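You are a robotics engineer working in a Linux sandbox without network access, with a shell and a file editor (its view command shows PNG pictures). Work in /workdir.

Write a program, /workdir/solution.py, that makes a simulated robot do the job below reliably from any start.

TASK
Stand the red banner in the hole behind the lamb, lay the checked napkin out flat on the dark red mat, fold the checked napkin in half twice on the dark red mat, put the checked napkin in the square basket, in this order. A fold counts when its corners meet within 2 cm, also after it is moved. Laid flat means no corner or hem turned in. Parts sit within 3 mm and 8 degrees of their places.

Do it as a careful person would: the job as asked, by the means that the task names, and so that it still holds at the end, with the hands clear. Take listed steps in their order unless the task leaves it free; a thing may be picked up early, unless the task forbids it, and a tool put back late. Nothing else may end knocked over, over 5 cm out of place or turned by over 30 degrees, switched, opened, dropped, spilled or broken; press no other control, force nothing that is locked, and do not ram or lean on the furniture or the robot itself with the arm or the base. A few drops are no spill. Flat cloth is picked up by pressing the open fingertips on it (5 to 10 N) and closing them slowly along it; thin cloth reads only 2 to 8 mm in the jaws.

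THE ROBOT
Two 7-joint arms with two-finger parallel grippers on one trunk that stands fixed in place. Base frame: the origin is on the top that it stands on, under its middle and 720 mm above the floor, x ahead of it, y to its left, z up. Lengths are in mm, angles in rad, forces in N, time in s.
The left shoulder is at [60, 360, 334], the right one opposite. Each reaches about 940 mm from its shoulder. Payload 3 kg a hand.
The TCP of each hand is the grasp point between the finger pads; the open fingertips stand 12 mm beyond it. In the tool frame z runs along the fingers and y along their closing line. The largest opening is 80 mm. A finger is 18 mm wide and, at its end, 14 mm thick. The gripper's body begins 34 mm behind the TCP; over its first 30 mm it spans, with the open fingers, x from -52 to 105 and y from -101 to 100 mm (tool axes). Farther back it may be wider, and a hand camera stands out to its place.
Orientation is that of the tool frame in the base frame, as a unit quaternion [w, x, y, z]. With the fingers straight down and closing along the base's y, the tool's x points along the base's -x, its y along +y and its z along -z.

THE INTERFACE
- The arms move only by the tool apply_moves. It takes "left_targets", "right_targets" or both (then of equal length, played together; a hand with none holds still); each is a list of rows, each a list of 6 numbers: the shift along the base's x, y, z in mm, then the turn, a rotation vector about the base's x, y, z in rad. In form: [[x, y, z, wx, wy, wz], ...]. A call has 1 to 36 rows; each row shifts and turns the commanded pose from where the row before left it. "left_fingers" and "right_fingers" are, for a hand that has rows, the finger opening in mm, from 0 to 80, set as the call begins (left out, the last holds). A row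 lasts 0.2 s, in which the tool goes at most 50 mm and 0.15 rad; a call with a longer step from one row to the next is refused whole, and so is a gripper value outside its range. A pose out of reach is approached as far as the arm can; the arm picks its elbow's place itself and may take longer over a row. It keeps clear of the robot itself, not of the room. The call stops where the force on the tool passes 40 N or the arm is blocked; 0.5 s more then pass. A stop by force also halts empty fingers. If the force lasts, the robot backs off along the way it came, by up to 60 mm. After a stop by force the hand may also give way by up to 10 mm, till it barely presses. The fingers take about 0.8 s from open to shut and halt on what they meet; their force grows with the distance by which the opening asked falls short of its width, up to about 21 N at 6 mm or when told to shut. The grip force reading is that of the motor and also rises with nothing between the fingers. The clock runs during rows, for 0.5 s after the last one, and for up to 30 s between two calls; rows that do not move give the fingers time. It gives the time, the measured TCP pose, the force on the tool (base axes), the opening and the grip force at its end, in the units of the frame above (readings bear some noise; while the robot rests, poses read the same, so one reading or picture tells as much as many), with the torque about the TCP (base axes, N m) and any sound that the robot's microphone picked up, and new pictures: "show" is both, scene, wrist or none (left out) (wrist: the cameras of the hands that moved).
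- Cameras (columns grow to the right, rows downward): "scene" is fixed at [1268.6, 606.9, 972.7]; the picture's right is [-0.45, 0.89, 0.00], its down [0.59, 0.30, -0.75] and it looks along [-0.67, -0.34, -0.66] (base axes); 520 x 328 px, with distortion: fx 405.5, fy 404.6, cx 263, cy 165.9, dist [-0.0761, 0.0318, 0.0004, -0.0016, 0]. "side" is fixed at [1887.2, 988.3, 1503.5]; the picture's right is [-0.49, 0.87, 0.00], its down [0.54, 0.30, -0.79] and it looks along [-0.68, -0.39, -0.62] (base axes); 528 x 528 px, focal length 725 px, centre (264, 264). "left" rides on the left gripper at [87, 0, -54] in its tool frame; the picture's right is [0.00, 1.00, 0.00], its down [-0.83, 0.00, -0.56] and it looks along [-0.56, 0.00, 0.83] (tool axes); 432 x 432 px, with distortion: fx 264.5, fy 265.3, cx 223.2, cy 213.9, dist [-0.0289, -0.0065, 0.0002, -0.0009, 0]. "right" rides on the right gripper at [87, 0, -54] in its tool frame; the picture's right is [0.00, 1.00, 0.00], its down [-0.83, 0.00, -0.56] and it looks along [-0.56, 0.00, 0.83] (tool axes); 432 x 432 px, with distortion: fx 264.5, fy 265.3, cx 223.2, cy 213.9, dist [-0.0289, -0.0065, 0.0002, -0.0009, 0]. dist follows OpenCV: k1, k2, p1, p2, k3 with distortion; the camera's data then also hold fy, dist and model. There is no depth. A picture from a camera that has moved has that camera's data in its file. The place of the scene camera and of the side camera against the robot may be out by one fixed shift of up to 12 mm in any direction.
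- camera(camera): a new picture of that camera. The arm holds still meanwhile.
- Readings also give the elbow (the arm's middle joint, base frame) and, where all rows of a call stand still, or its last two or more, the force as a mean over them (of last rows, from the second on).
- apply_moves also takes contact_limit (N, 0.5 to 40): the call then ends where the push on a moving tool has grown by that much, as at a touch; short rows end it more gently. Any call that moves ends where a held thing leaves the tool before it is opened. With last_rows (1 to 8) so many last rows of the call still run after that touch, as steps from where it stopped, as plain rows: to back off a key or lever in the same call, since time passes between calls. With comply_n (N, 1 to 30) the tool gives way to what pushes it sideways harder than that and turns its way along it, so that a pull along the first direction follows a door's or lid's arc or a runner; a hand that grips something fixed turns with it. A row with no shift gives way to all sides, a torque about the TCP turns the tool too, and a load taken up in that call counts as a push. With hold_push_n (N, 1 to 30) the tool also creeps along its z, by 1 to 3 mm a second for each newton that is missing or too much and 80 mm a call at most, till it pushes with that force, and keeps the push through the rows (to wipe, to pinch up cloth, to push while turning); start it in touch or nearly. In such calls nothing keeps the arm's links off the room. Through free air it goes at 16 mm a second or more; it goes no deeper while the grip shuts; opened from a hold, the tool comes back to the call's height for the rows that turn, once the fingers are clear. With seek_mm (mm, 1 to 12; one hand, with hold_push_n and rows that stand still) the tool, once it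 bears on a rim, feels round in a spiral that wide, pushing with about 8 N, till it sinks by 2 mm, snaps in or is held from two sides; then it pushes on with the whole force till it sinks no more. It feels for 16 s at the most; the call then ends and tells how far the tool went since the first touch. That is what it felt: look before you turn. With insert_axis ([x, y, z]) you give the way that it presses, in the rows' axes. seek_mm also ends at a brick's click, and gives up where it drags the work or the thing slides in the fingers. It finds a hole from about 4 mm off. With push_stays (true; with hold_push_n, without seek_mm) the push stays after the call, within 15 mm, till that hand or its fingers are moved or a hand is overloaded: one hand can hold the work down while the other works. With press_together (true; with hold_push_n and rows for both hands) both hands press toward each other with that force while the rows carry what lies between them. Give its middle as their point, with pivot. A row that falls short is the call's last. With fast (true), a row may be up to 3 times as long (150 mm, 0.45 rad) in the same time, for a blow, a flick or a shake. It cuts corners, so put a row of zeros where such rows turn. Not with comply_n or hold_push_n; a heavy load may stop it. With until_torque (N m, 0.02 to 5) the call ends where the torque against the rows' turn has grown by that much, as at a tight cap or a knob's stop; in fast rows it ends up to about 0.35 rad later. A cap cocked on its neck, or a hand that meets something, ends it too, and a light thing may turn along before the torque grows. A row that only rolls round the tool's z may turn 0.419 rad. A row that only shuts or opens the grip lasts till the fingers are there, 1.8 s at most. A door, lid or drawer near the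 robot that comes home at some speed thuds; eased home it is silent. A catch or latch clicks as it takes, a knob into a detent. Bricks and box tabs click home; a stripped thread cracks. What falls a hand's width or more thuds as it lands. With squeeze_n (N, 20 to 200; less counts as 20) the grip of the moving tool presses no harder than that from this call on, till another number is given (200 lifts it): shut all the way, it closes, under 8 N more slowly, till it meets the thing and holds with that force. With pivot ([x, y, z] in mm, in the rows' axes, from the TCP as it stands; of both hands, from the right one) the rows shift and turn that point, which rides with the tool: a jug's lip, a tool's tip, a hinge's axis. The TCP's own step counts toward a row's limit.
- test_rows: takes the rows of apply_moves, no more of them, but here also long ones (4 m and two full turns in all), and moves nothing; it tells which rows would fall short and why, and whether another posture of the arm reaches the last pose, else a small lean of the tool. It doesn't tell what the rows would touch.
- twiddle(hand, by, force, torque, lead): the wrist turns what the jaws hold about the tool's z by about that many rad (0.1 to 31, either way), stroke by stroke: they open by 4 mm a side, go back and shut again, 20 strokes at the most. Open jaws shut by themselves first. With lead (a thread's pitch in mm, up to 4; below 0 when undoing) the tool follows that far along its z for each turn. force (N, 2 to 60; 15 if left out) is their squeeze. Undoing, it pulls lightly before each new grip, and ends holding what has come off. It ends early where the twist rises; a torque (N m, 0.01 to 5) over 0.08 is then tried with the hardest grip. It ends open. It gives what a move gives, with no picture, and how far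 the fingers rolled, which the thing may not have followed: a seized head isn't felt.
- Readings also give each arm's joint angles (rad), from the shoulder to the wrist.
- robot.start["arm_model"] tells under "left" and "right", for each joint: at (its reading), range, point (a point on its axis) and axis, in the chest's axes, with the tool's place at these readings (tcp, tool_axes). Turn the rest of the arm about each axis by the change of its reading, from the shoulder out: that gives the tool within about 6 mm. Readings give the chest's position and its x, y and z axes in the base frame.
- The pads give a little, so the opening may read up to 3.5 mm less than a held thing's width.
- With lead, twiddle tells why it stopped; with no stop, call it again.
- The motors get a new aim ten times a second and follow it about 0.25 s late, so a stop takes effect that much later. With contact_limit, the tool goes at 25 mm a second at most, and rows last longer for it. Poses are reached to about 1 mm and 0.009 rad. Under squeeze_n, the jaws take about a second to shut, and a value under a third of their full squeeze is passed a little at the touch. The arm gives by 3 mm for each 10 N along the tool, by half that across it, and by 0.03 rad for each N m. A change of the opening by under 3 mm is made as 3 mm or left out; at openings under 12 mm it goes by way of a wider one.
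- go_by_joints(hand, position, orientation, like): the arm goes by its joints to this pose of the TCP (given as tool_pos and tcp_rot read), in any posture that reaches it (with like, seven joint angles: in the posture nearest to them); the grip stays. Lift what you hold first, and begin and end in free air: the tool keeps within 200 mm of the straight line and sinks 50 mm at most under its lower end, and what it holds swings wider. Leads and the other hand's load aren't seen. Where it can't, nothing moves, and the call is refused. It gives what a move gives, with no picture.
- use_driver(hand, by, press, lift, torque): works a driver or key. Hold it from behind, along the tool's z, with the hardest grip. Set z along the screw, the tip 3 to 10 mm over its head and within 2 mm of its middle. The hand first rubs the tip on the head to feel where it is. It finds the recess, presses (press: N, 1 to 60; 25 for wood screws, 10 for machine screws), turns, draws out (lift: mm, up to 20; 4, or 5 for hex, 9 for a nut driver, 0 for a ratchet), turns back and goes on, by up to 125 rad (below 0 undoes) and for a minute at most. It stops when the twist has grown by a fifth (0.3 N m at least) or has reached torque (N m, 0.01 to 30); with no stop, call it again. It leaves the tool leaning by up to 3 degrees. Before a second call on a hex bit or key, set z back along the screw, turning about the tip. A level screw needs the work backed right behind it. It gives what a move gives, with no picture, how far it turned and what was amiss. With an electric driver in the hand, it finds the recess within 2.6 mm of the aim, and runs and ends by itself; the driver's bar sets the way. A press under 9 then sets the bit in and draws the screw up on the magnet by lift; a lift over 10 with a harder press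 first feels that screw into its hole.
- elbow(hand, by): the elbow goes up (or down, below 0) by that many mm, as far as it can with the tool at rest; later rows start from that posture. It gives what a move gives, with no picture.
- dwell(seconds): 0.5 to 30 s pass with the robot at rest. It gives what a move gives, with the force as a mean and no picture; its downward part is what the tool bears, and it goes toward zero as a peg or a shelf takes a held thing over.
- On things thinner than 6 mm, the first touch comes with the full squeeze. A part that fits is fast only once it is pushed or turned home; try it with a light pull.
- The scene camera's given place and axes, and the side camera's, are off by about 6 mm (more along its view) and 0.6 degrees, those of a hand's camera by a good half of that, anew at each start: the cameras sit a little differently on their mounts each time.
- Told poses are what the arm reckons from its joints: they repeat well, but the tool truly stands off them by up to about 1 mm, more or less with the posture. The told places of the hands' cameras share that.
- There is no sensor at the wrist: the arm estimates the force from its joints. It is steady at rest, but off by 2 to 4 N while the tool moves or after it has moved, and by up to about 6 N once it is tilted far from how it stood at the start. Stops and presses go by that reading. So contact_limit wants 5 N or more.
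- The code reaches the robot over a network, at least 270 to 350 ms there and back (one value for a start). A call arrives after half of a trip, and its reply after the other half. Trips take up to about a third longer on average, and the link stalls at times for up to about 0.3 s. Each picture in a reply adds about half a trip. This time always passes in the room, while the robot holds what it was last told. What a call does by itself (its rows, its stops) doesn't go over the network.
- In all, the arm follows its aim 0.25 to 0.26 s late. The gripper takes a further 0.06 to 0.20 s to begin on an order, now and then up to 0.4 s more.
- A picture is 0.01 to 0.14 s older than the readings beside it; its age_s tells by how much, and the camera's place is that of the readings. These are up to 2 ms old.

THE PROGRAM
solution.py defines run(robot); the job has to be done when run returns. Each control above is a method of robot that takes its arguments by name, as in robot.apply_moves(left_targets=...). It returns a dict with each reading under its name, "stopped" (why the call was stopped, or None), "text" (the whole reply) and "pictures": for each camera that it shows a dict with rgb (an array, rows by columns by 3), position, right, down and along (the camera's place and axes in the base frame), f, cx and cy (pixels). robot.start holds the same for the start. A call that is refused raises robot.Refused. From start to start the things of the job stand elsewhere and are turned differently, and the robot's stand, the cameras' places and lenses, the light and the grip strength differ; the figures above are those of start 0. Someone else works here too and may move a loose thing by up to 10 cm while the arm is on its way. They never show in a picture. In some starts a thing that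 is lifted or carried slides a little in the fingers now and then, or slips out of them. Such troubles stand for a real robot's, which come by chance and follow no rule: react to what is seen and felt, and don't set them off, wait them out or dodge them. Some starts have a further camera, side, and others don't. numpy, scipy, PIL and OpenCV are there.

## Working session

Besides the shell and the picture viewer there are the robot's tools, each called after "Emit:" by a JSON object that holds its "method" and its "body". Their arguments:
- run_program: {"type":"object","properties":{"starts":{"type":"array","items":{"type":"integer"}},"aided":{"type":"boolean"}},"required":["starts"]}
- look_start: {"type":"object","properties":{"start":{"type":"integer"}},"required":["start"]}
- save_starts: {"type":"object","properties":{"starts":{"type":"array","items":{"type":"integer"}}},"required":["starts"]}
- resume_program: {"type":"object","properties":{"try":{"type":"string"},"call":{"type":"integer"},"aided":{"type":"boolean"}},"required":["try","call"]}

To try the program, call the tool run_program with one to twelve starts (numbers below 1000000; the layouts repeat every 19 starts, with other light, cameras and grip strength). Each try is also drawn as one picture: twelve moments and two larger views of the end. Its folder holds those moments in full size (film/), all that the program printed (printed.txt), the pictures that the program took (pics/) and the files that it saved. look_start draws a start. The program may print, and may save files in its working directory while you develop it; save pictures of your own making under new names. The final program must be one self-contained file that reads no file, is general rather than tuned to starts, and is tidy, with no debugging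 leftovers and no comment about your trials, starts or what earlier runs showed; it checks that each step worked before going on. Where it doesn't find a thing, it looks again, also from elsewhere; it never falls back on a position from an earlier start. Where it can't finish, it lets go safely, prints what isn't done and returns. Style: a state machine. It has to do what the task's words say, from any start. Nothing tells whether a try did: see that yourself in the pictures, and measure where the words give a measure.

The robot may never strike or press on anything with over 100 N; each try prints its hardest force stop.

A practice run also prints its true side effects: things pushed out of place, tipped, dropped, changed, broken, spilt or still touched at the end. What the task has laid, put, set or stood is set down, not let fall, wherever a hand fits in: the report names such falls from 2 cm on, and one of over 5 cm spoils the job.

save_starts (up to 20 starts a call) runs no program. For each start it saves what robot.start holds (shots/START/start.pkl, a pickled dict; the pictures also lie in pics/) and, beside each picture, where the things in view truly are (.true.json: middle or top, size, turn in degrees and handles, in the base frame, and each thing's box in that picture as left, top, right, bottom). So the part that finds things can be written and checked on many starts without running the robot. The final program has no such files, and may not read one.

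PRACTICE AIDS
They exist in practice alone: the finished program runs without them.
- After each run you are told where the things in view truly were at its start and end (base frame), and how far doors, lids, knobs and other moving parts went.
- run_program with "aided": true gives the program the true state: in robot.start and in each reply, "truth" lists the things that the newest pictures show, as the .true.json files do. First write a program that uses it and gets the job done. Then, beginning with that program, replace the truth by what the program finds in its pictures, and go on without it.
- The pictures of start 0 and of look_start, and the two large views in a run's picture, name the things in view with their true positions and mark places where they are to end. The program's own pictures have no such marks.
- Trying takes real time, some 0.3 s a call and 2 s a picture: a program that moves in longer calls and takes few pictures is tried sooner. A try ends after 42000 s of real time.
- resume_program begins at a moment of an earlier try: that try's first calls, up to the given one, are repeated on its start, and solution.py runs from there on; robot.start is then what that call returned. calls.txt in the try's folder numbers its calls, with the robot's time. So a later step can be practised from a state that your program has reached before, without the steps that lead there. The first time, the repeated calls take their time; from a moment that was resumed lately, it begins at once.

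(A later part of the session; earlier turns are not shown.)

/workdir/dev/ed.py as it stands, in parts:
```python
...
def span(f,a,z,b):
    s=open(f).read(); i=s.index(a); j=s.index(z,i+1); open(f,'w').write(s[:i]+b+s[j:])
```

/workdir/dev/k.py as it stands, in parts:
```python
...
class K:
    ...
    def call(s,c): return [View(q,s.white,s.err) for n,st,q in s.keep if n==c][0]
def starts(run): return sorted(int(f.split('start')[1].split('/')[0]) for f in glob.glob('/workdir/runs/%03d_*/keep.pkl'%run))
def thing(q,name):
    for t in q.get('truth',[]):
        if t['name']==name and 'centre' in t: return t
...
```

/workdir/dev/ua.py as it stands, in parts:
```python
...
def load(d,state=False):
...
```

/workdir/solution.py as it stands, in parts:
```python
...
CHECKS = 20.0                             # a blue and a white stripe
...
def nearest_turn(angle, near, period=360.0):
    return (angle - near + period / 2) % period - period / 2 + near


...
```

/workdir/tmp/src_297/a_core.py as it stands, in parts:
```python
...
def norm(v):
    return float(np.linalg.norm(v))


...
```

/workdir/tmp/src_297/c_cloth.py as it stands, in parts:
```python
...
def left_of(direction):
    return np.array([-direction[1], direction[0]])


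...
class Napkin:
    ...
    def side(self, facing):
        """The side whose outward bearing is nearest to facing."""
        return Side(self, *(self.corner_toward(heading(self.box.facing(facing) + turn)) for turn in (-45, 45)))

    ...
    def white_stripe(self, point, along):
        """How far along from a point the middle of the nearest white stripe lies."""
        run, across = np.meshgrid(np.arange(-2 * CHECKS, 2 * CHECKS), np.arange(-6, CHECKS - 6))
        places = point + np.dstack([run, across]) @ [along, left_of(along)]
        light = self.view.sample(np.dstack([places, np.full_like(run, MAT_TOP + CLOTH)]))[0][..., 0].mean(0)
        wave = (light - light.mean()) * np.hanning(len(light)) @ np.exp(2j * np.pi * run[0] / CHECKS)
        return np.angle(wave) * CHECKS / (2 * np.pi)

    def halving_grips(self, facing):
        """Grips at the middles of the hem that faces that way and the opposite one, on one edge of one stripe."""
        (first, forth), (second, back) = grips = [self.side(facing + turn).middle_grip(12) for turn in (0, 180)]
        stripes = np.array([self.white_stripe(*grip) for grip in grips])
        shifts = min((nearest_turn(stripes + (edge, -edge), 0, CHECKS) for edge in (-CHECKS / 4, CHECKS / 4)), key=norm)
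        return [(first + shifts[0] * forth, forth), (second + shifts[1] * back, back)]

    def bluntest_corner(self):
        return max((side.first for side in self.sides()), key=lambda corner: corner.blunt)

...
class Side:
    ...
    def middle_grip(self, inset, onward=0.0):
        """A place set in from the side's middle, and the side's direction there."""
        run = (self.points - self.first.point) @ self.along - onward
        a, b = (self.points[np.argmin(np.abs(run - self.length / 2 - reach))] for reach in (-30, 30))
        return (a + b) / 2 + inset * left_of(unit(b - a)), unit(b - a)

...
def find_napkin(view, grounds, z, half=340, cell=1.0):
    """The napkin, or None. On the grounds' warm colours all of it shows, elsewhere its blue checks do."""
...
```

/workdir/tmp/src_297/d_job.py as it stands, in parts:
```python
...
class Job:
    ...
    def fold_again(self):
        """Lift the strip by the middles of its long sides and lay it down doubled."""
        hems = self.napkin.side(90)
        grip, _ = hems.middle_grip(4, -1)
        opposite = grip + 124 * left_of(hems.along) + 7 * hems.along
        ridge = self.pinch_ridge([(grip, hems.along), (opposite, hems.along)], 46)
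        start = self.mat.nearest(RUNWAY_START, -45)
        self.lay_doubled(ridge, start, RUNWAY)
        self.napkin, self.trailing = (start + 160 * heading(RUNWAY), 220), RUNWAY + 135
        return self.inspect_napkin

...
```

View /workdir/tmp/m.png

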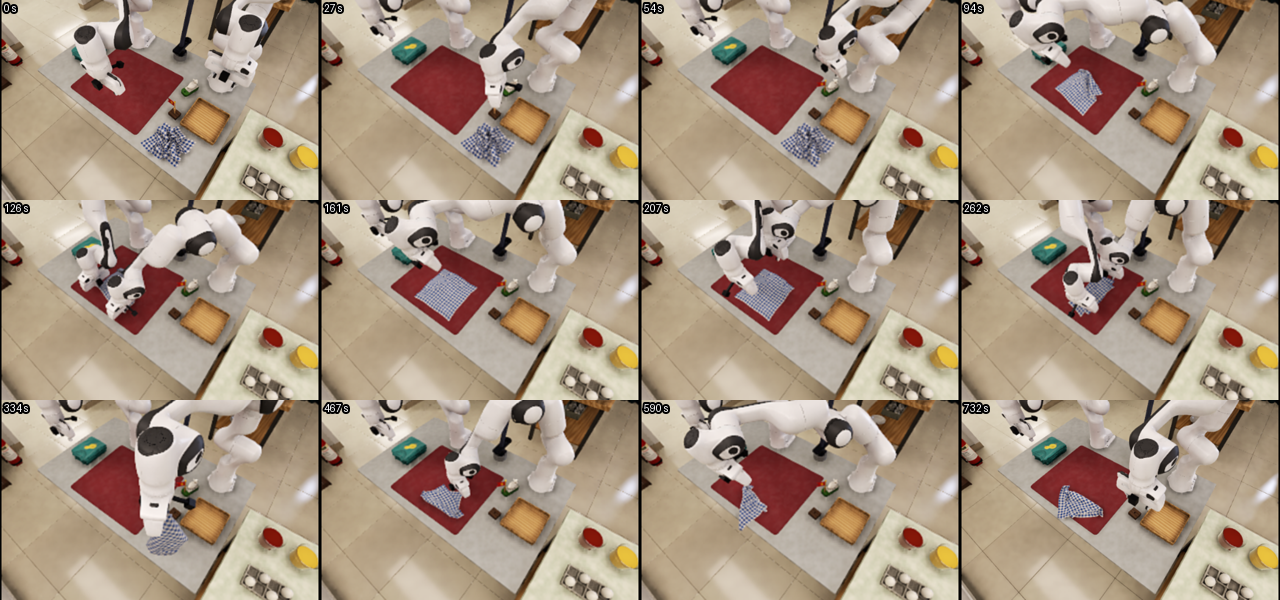

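```bash
cd /workdir; cat > dev/sq.py <<'EOF'
import sys,glob,json,cv2,numpy as np
rows=[]
for a in sys.argv[1:]:
    seq=[]
    for f in sorted(glob.glob('/workdir/runs/'+a+'/pics/*left.png')):
        j=json.load(open(f[:-4]+'.json')); o=np.array(j['position']); A=np.array([j['right'],j['down'],j['along']])
        if not 280<o[2]<490 or j['right'][1]<0.9 or o[1]>120: continue
        im=cv2.imread(f); t=np.arange(-200,200,2.0); y,x=np.meshgrid(-t+o[1],-t+o[0]); P=(np.dstack([x,y,np.full_like(x,5)])-o)@A.T
        K=np.array([[j['f'],0,j['cx']],[0,j.get('fy',j['f']),j['cy']],[0,0,1]])
        uv=cv2.projectPoints(P.reshape(-1,1,3),np.zeros(3),np.zeros(3),K,np.array(j.get('dist',[0.]*5),float))[0].reshape(200,200,2).astype(np.float32)
        p=cv2.remap(im,uv[...,0],uv[...,1],cv2.INTER_LINEAR); cv2.putText(p,f.split('/')[-1][:3],(2,14),0,.45,(0,255,255),1); seq.append(p)
    seq=seq[1:9]
    while len(seq)<8: seq.append(seq[0]*0)
    rows.append(np.hstack(seq))
cv2.imwrite('/workdir/tmp/m.png',np.vstack(rows))
EOF
python3 dev/sq.py 297_start630 295_start611 264_start516 294_start611; grep "^==\|seen share" runs/295_start611/log.txt | sed -n 11,32p | cut -c1-150; grep "^==" runs/264_start516/log.txt | cut -d' ' -f2 | cut -c1-6 | tr '\n' ' '; head -c 1500 runs/297_start630/pics/000_left.json | head -c 200
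```

```text
   seen share 0.680 box [240. 312.] sides [(302, 6, 92, 4), (195, 15, 76, 3), (287, 36, 85, -22), (208, 16, 73, -18)] corners [[575.0, -310.0], [637.0
== spread_napkin after call 32
== inspect_napkin after call 48
   seen share 0.953 box [300. 313.] sides [(301, 9, 93, 6), (298, 10, 83, 7), (303, 10, 82, 2), (286, 8, 78, -4)] corners [[626.0, -248.0], [628.0, 53
== smooth_napkin after call 50
== inspect_napkin after call 56
   seen share 0.962 box [306. 314.] sides [(303, 9, 89, 4), (300, 13, 75, 4), (302, 11, 82, 2), (293, 9, 77, -5)] corners [[646.0, -247.0], [638.0, 56
== tidy_top_corner after call 58
== inspect_napkin after call 70
   seen share 0.944 box [305. 313.] sides [(303, 10, 90, 5), (288, 10, 74, 3), (291, 16, 96, 1), (292, 9, 78, -5)] corners [[646.0, -247.0], [638.0, 5
== fold_once after call 72
== inspect_napkin after call 84
   seen share 0.505 box [336. 157.] sides [(161, 33, 79, -3), (299, 19, 84, -29), (128, 4, 86, -18), (296, 8, 68, -10)] corners [[614.0, -144.0], [597
== spread_napkin after call 87
== inspect_napkin after call 98
   seen share 0.495 box [335. 155.] sides [(133, 6, 83, 0), (337, 34, 73, -27), (113, 4, 87, -49), (302, 13, 76, -12)] corners [[613.0, -140.0], [638.
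== spread_napkin after call 102
== inspect_napkin after call 118
   seen share 0.519 box [204. 318.] sides [(314, 13, 83, 8), (122, 5, 124, 10), (277, 72, 66, -8), (133, 5, 146, 1)] corners [[623.0, -209.0], [610.0,
== spread_napkin after call 122
== inspect_napkin after call 138
   seen share 0.510 box [236. 325.] sides [(318, 28, 84, 22), (114, 6, 73, -1), (293, 114, 97, 2), (136, 5, 142, 1)] corners [[628.0, -221.0], [625.0,
survey seek_h seek_b take_b plant_ check_ inspec fetch_ inspec spread inspec smooth inspec tidy_t inspec fold_o inspec fold_a inspec nip_co check_ inspec bring_ check_ inspec bring_ check_ inspec bring_ inspec lay_in take_o check_ nip_co check_ nip_co check_ pat_co check_ nip_co check_ pat_co check_ nip_co check_ pat_co check_ nip_co check_ pat_co check_ nip_co check_ {"position": [231.2, 406.8, 389.1], "right": [-0.0, 1.0, 0.0014], "down": [0.8277, -0.0008, 0.5613], "along": [0.5613, 0.0011, -0.8277], "f": 264.5, "cx": 223.2, "cy": 213.9, "fy": 265.3, "dist": [-0.
```

View /workdir/tmp/m.png

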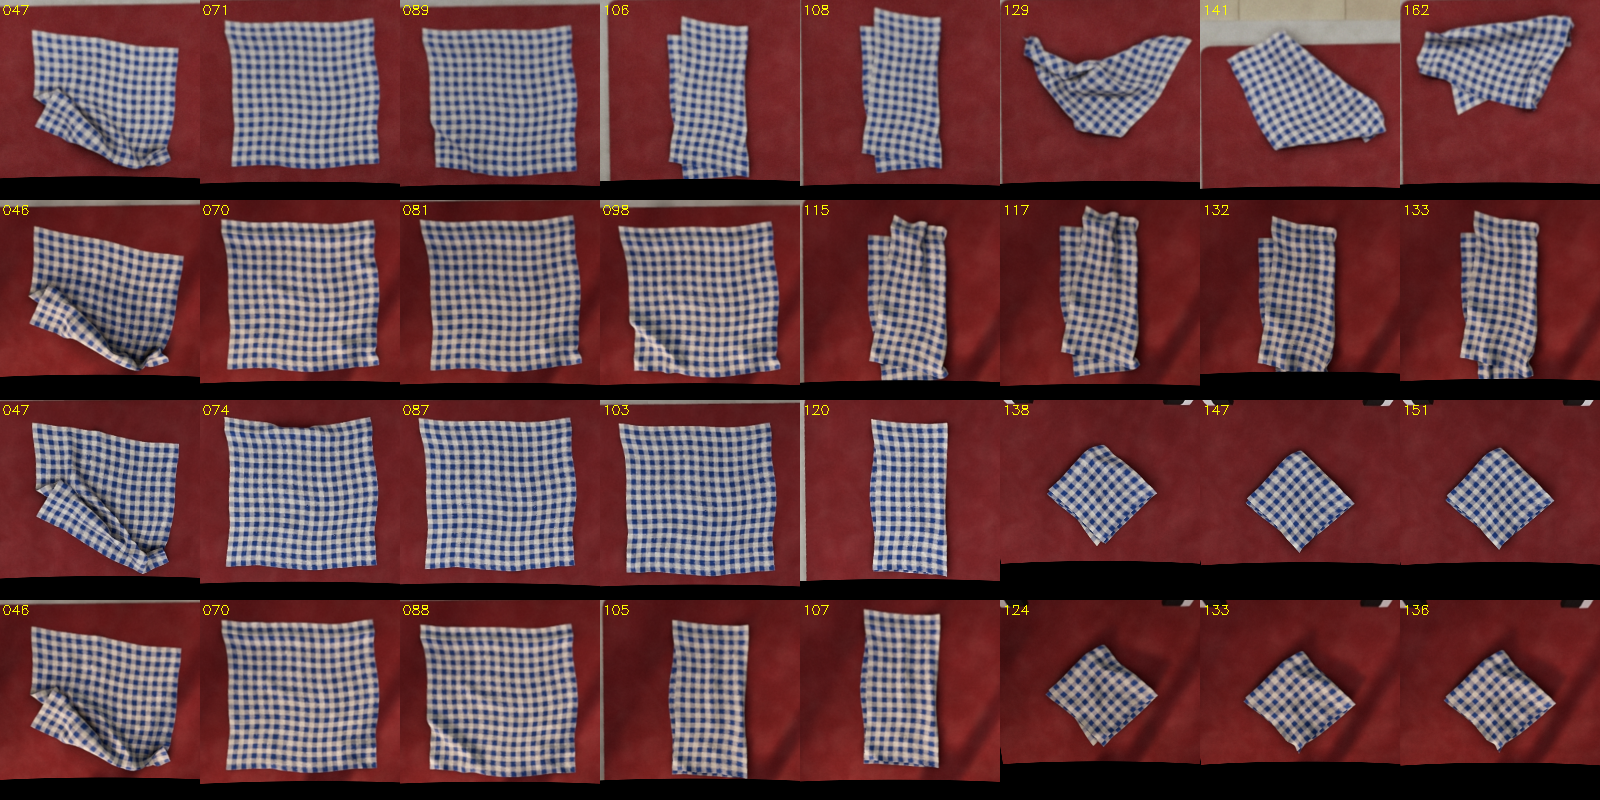

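```bash
cd /workdir; grep -A22 "== inspect_napkin after call 70" runs/295_start611/log.txt | cut -c1-230; echo; grep -A14 "== fold_once" runs/295_start616/log.txt | sed -n '5,8p;11,13p' | cut -c1-200; cat > dev/hg.py <<'EOF'
from k import *
for run in (295,292):
  for s in starts(run):
    k=K(run,s); log=open('/workdir/runs/%03d_start%d/log.txt'%(run,s)).read()
    c=int(log.split('== fold_once after call ')[1].split()[0]); v=k.call(c); n=find_napkin(v,[k.mat],5.3)
    q=[q for m,st,q in k.keep if m>c][0]; E=np.array(thing(q,'checked napkin')['own_corners'])
    C=np.array(thing([q for m,st,q in k.keep if m==c][0],'checked napkin')['own_corners'])
    g=[n.side(t).middle_grip(12) for t in (0,180)]; h=n.halving_grips(0)
    print(s,s%19,'stripes',np.array([n.white_stripe(*x) for x in g]),'grip-mid y',np.array([h[0][0][1]-(C[0,1]+C[3,1])/2,h[1][0][1]-(C[1,1]+C[2,1])/2]),'near',h[1][0].round(),'d12 %d'%norm(C[1]-C[2]),'->',(E[3]-E[0])[:2],(E[2]-E[1])[:2])
EOF
python3 dev/hg.py
```

```text
== inspect_napkin after call 70
  #71 t230 r [521.0, -479.6, 299.8] F[-2, 2, 2] w47.5 j-0.3 
  #72 t234 l [554.2, -104.6, 315.5] F[0, 1, 1] w80.1 j0.4 
      nap 638,55,5 351,24,5 355,-265,5 647,-247,5 top18 open0.99 d01,23,03,12,02,13=[289, 293, 302, 289, 427, 401]
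   seen share 0.944 box [305. 313.] sides [(303, 10, 90, 5), (288, 10, 74, 3), (291, 16, 96, 1), (292, 9, 78, -5)] corners [[646.0, -247.0], [638.0, 56.0], [352.0, 24.0], [355.0, -267.0]]
== fold_once after call 72
  #73 t237 l [350.9, -122.3, 200.5] F[1, -1, 0] w44.0 j0.4 
  #74 t244 r [625.2, -89.2, 200.3] F[1, 0, -2] w43.6 j0.0 
  #75 t246 l [350.8, -122.0, 50.7] F[1, -1, 1] w44.0 j0.3 | r [625.0, -89.7, 51.0] F[0, 2, 0] w43.6 j0.0 
  #76 t250 l [352.3, -124.2, 17.9] F[0, 1, 6] w44.0 j0.3 | r [623.5, -88.8, 17.4] F[-2, 1, 5] w43.6 j0.0 
  #77 t256 l [352.5, -124.6, 18.0] F[2, -1, 5] w2.2 j0.3 | r [623.0, -88.3, 17.9] F[-3, 2, 4] w2.6 j0.0 
  #78 t258 l [352.0, -123.8, 33.8] F[1, 0, -1] w2.2 j0.3 | r [622.6, -89.0, 34.2] F[-4, 2, 1] w1.8 j0.0 
  #79 t261 l [352.2, -124.5, 170.1] F[3, 0, 0] w2.2 j0.4 | r [623.1, -89.8, 169.8] F[-1, 2, 0] w1.8 j0.0 
  #80 t265 l [327.3, 97.4, 170.3] F[4, -1, 0] w2.2 j0.3 | r [602.8, 98.1, 170.2] F[-3, 0, 1] w1.8 j0.1 
  #81 t271 l [327.7, -127.2, 22.6] F[3, 0, 2] w2.2 j0.3 | r [602.6, -127.2, 22.1] F[-4, 2, 1] w1.8 j0.0 
  #82 t272 l [326.9, -131.8, 22.0] F[1, 1, 0] w15.2 j0.3 | r [603.2, -131.5, 22.3] F[-2, 2, 1] w14.7 j0.0 
  #83 t274 l [327.2, -137.1, 22.2] F[2, 0, -1] w28.2 j0.3 | r [603.1, -136.8, 21.9] F[0, 1, 2] w27.7 j0.0 
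  #84 t276 l [327.3, -136.9, 199.6] F[0, -1, -1] w28.2 j0.4 | r [603.1, -137.5, 200.3] F[-1, 3, 0] w27.7 j0.0 
== inspect_napkin after call 84
  #85 t283 r [519.8, -479.8, 298.4] F[-1, 1, 1] w27.7 j-0.3 
  #86 t286 l [531.6, -47.2, 290.4] F[-1, 0, 1] w80.1 j0.3 
      nap H c0=639,-38,5 c1=349,12,5 top29 3-0 (-41,51,0) 2-1 (-49,-27,1)
  #87 t288 l [513.7, -63.0, 306.8] F[0, -1, -1] w80.1 j0.3 

  #68 t221 l [339.4, -101.2, 17.8] F[0, 2, 3] w44.0 j0.2 | r [611.2, -98.1, 18.4] F[0, 0, 3] w44.2 j-0.1 
  #69 t224 l [339.4, -101.1, 17.8] F[0, 0, 4] w2.1 j0.2 | r [611.2, -97.6, 18.3] F[0, 1, 4] w2.1 j-0.1 
  #70 t226 l [339.1, -100.1, 33.8] F[0, 0, 0] w2.1 j0.2 | r [610.2, -98.8, 34.1] F[1, 0, -1] w2.1 j-0.1 
  #71 t228 l [338.2, -100.9, 170.5] F[1, 0, -1] w2.1 j0.4 | r [610.6, -99.1, 170.4] F[0, 0, -1] w2.1 j-0.1 
  #74 t240 l [328.6, -130.6, 22.5] F[1, 1, 0] w15.1 j0.2 | r [602.3, -131.5, 22.7] F[-1, 1, 0] w15.1 j-0.1 
  #75 t241 l [328.8, -135.4, 22.5] F[1, 0, 0] w28.1 j0.2 | r [602.2, -137.0, 22.6] F[-2, 1, 0] w28.1 j-0.1 
  #76 t243 l [328.9, -135.8, 200.3] F[2, -1, -2] w28.1 j0.4 | r [601.8, -137.2, 199.5] F[0, 0, 0] w28.1 j-0.1 
607 18 stripes [ 1.6 -6.8] grip-mid y [-1.   0.7] near [348. -94.] d12 298 -> [-7. -8.] [-7. -2.]
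608 0 stripes [ 2.6 -7.2] grip-mid y [-1.3  0.5] near [ 337. -104.] d12 298 -> [-4. -7.] [1. 0.]
609 1 stripes [ 3.5 -8.5] grip-mid y [-2.8  1.7] near [ 339. -104.] d12 292 -> [-3. -6.] [-6. -1.]
610 2 stripes [1.4 7.8] grip-mid y [ 7.2 -5.3] near [ 357. -131.] d12 290 -> [-38.  27.] [-34. -30.]
611 3 stripes [0.9 6.3] grip-mid y [ 6.4 -3.4] near [ 352. -124.] d12 289 -> [-41.  51.] [-49. -27.]
612 4 stripes [2.4 8.7] grip-mid y [-4.8  3.5] near [ 338. -108.] d12 290 -> [-6. -7.] [-5.  2.]
613 5 stripes [ 2.9 -7.2] grip-mid y [-1.4  1.1] near [ 333. -106.] d12 298 -> [-5. -7.] [-4. -2.]
614 6 stripes [ 2.3 -7.1] grip-mid y [-2.   1.3] near [329. -37.] d12 298 -> [-5. -7.] [-5.  2.]
615 7 stripes [ 1.9 -6.4] grip-mid y [-2.4  0.2] near [ 336. -105.] d12 296 -> [-6. -8.] [-5. -3.]
616 8 stripes [ 3.4 -8. ] grip-mid y [-0.8  2.9] near [ 339. -101.] d12 297 -> [-3. -7.] [-5.  1.]
617 9 stripes [ 4.1 -5.1] grip-mid y [-2.5  0.5] near [329. -41.] d12 296 -> [-5. -7.] [ 2. -4.]
618 10 stripes [2.2 8.6] grip-mid y [-1.1  6.2] near [ 336. -105.] d12 289 -> [-8. -6.] [-8.  1.]
583 13 stripes [ 1.7 -7.7] grip-mid y [-2.8  1.8] near [ 338. -102.] d12 299 -> [-5. -8.] [-4. -1.]
584 14 stripes [ 1.8 -7.5] grip-mid y [-3.2  1.4] near [ 338. -102.] d12 299 -> [-4. -9.] [-4.  1.]
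585 15 stripes [ 2.8 -5.9] grip-mid y [-2.3  0.9] near [ 338. -106.] d12 296 -> [-4. -8.] [-3. -1.]
586 16 stripes [3.1 7.9] grip-mid y [-2.4  5.9] near [ 337. -107.] d12 288 -> [-7. -6.] [-8.  1.]
587 17 stripes [ 2.5 -5.4] grip-mid y [-2.8 -1.5] near [ 341. -104.] d12 297 -> [-4. -8.] [-5. -4.]
588 18 stripes [2.3 7.9] grip-mid y [-2.8  6.9] near [ 337. -106.] d12 287 -> [-6. -7.] [-6.  1.]
589 0 stripes [ 1.3 -9.1] grip-mid y [-3.8  3.4] near [ 358. -124.] d12 292 -> [-6. -7.] [-5.  0.]
590 1 stripes [ 1.3 -8.2] grip-mid y [-2.1  1.7] near [365. -97.] d12 298 -> [-7. -9.] [-5. -1.]
591 2 stripes [ 2.3 -6.6] grip-mid y [-1.7 -1.5] near [ 339. -106.] d12 297 -> [-6. -8.] [-5. -2.]
592 3 stripes [ 3.6 -6.8] grip-mid y [-2.9  2.3] near [ 339. -101.] d12 296 -> [-4. -7.] [-4. -2.]
593 4 stripes [ 2.7 -9.6] grip-mid y [-3.3  3.4] near [ 337. -105.] d12 294 -> [ -4. -10.] [-5.  2.]
594 5 stripes [ 2.8 -6.1] grip-mid y [-3.1  2.3] near [ 337. -106.] d12 295 -> [-5. -8.] [-5.  1.]
```

```bash
cd /workdir; cat > dev/e71.py <<'EOF'
from ed import *
span(C,"        (first, forth), (second, back) = grips =","\n    def bluntest_corner","""        (first, forth), (second, back) = (self.side(facing + turn).middle_grip(12) for turn in (0, 180))
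        way = np.linspace(first, second + 8 * left_of(back), 20)
        stripe = np.unwrap([self.white_stripe(place, forth) for place in way], period=CHECKS)[[0, -1]]
        shifts = stripe - stripe.mean() + nearest_turn(stripe.mean() + CHECKS / 4, 0, CHECKS / 2)
        return [(first + shifts[0] * forth, forth), (second - shifts[1] * back, back)]
""")
EOF
grep -q "np.unwrap" src/c_cloth.py || (cd dev; PYTHONPATH=. python3 e71.py)
cat > dev/hg2.py <<'EOF'
from k import *
from multiprocessing import Pool
def old(self, facing):
    (first, forth), (second, back) = grips = [self.side(facing + turn).middle_grip(12) for turn in (0, 180)]
    stripes = np.array([self.white_stripe(*grip) for grip in grips])
    shifts = min((nearest_turn(stripes + (edge, -edge), 0, CHECKS) for edge in (-CHECKS / 4, CHECKS / 4)), key=norm)
    return [(first + shifts[0] * forth, forth), (second + shifts[1] * back, back)]
def one(a):
    run,s=a
    try:
        k=K(run,s); log=open('/workdir/runs/%03d_start%d/log.txt'%(run,s)).read()
        c=int(log.split('== fold_once after call ')[1].split()[0]); n=find_napkin(k.call(c),[k.mat],5.3)
        E=np.array(thing([q for m,st,q in k.keep if m>c and st=='inspect_napkin'][0],'checked napkin')['own_corners'])
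    except Exception: return
    d=np.array([a[0][1]-b[0][1] for a,b in zip(n.halving_grips(0),old(n,0))])
    d90=np.array([a[0][0]-b[0][0] for a,b in zip(n.halving_grips(90),old(n,90))])
    return run,s,d,sorted(norm(a-b) for a,b in combinations(E,2))[1],d90
R=[r for r in Pool(4).map(one,[(run,s) for run in (242,245,264,268,282,292,295) for s in starts(run)]) if r]
print(len(R),'same',sum(abs(r[2]).max()<1.5 for r in R),'same at 90',sum(abs(r[4]).max()<1.5 for r in R))
for r in R:
    if abs(r[2]).max()>=1.5 or r[3]>20: print(r[0],r[1],r[2],round(r[3]))
EOF
python3 dev/hg2.py; cat src/[a-z]_*.py > solution.py; python3 -c "import solution"; python3 dev/unused.py; awk 'length>120' solution.py; diff solution.py tmp/final_297.py
```

```text
84 same 82 same at 90 82
295 610 [-10.   10.1] 47
295 611 [-10.   10.2] 65
[]
747,751c747,750
<         (first, forth), (second, back) = (self.side(facing + turn).middle_grip(12) for turn in (0, 180))
<         way = np.linspace(first, second + 8 * left_of(back), 20)
<         stripe = np.unwrap([self.white_stripe(place, forth) for place in way], period=CHECKS)[[0, -1]]
<         shifts = stripe - stripe.mean() + nearest_turn(stripe.mean() + CHECKS / 4, 0, CHECKS / 2)
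<         return [(first + shifts[0] * forth, forth), (second - shifts[1] * back, back)]
---
>         (first, forth), (second, back) = grips = [self.side(facing + turn).middle_grip(12) for turn in (0, 180)]
>         stripes = np.array([self.white_stripe(*grip) for grip in grips])
>         shifts = min((nearest_turn(stripes + (edge, -edge), 0, CHECKS) for edge in (-CHECKS / 4, CHECKS / 4)), key=norm)
>         return [(first + shifts[0] * forth, forth), (second + shifts[1] * back, back)]
```

```bash
cd /workdir; sed -i 's/hems.middle_grip(4, -1)/hems.middle_grip(4, -2.5)/; s/+ 7 \* hems.along/+ 8.5 * hems.along/' src/d_job.py; cat src/[a-z]_*.py > solution.py; python3 -c "import solution"; awk 'length>120' solution.py; grep -n "truth\|DEV\|PAR(\| open(\|middle_grip(4\|8.5 \*" solution.py; cp solution.py tmp/final_298.py; cp -r src tmp/src_298
```

```text
1285:        arms.move_jaws({hand: -18.5 * outward}, 3)
1322:        grip, _ = hems.middle_grip(4, -2.5)
1323:        opposite = grip + 124 * left_of(hems.along) + 8.5 * hems.along
```

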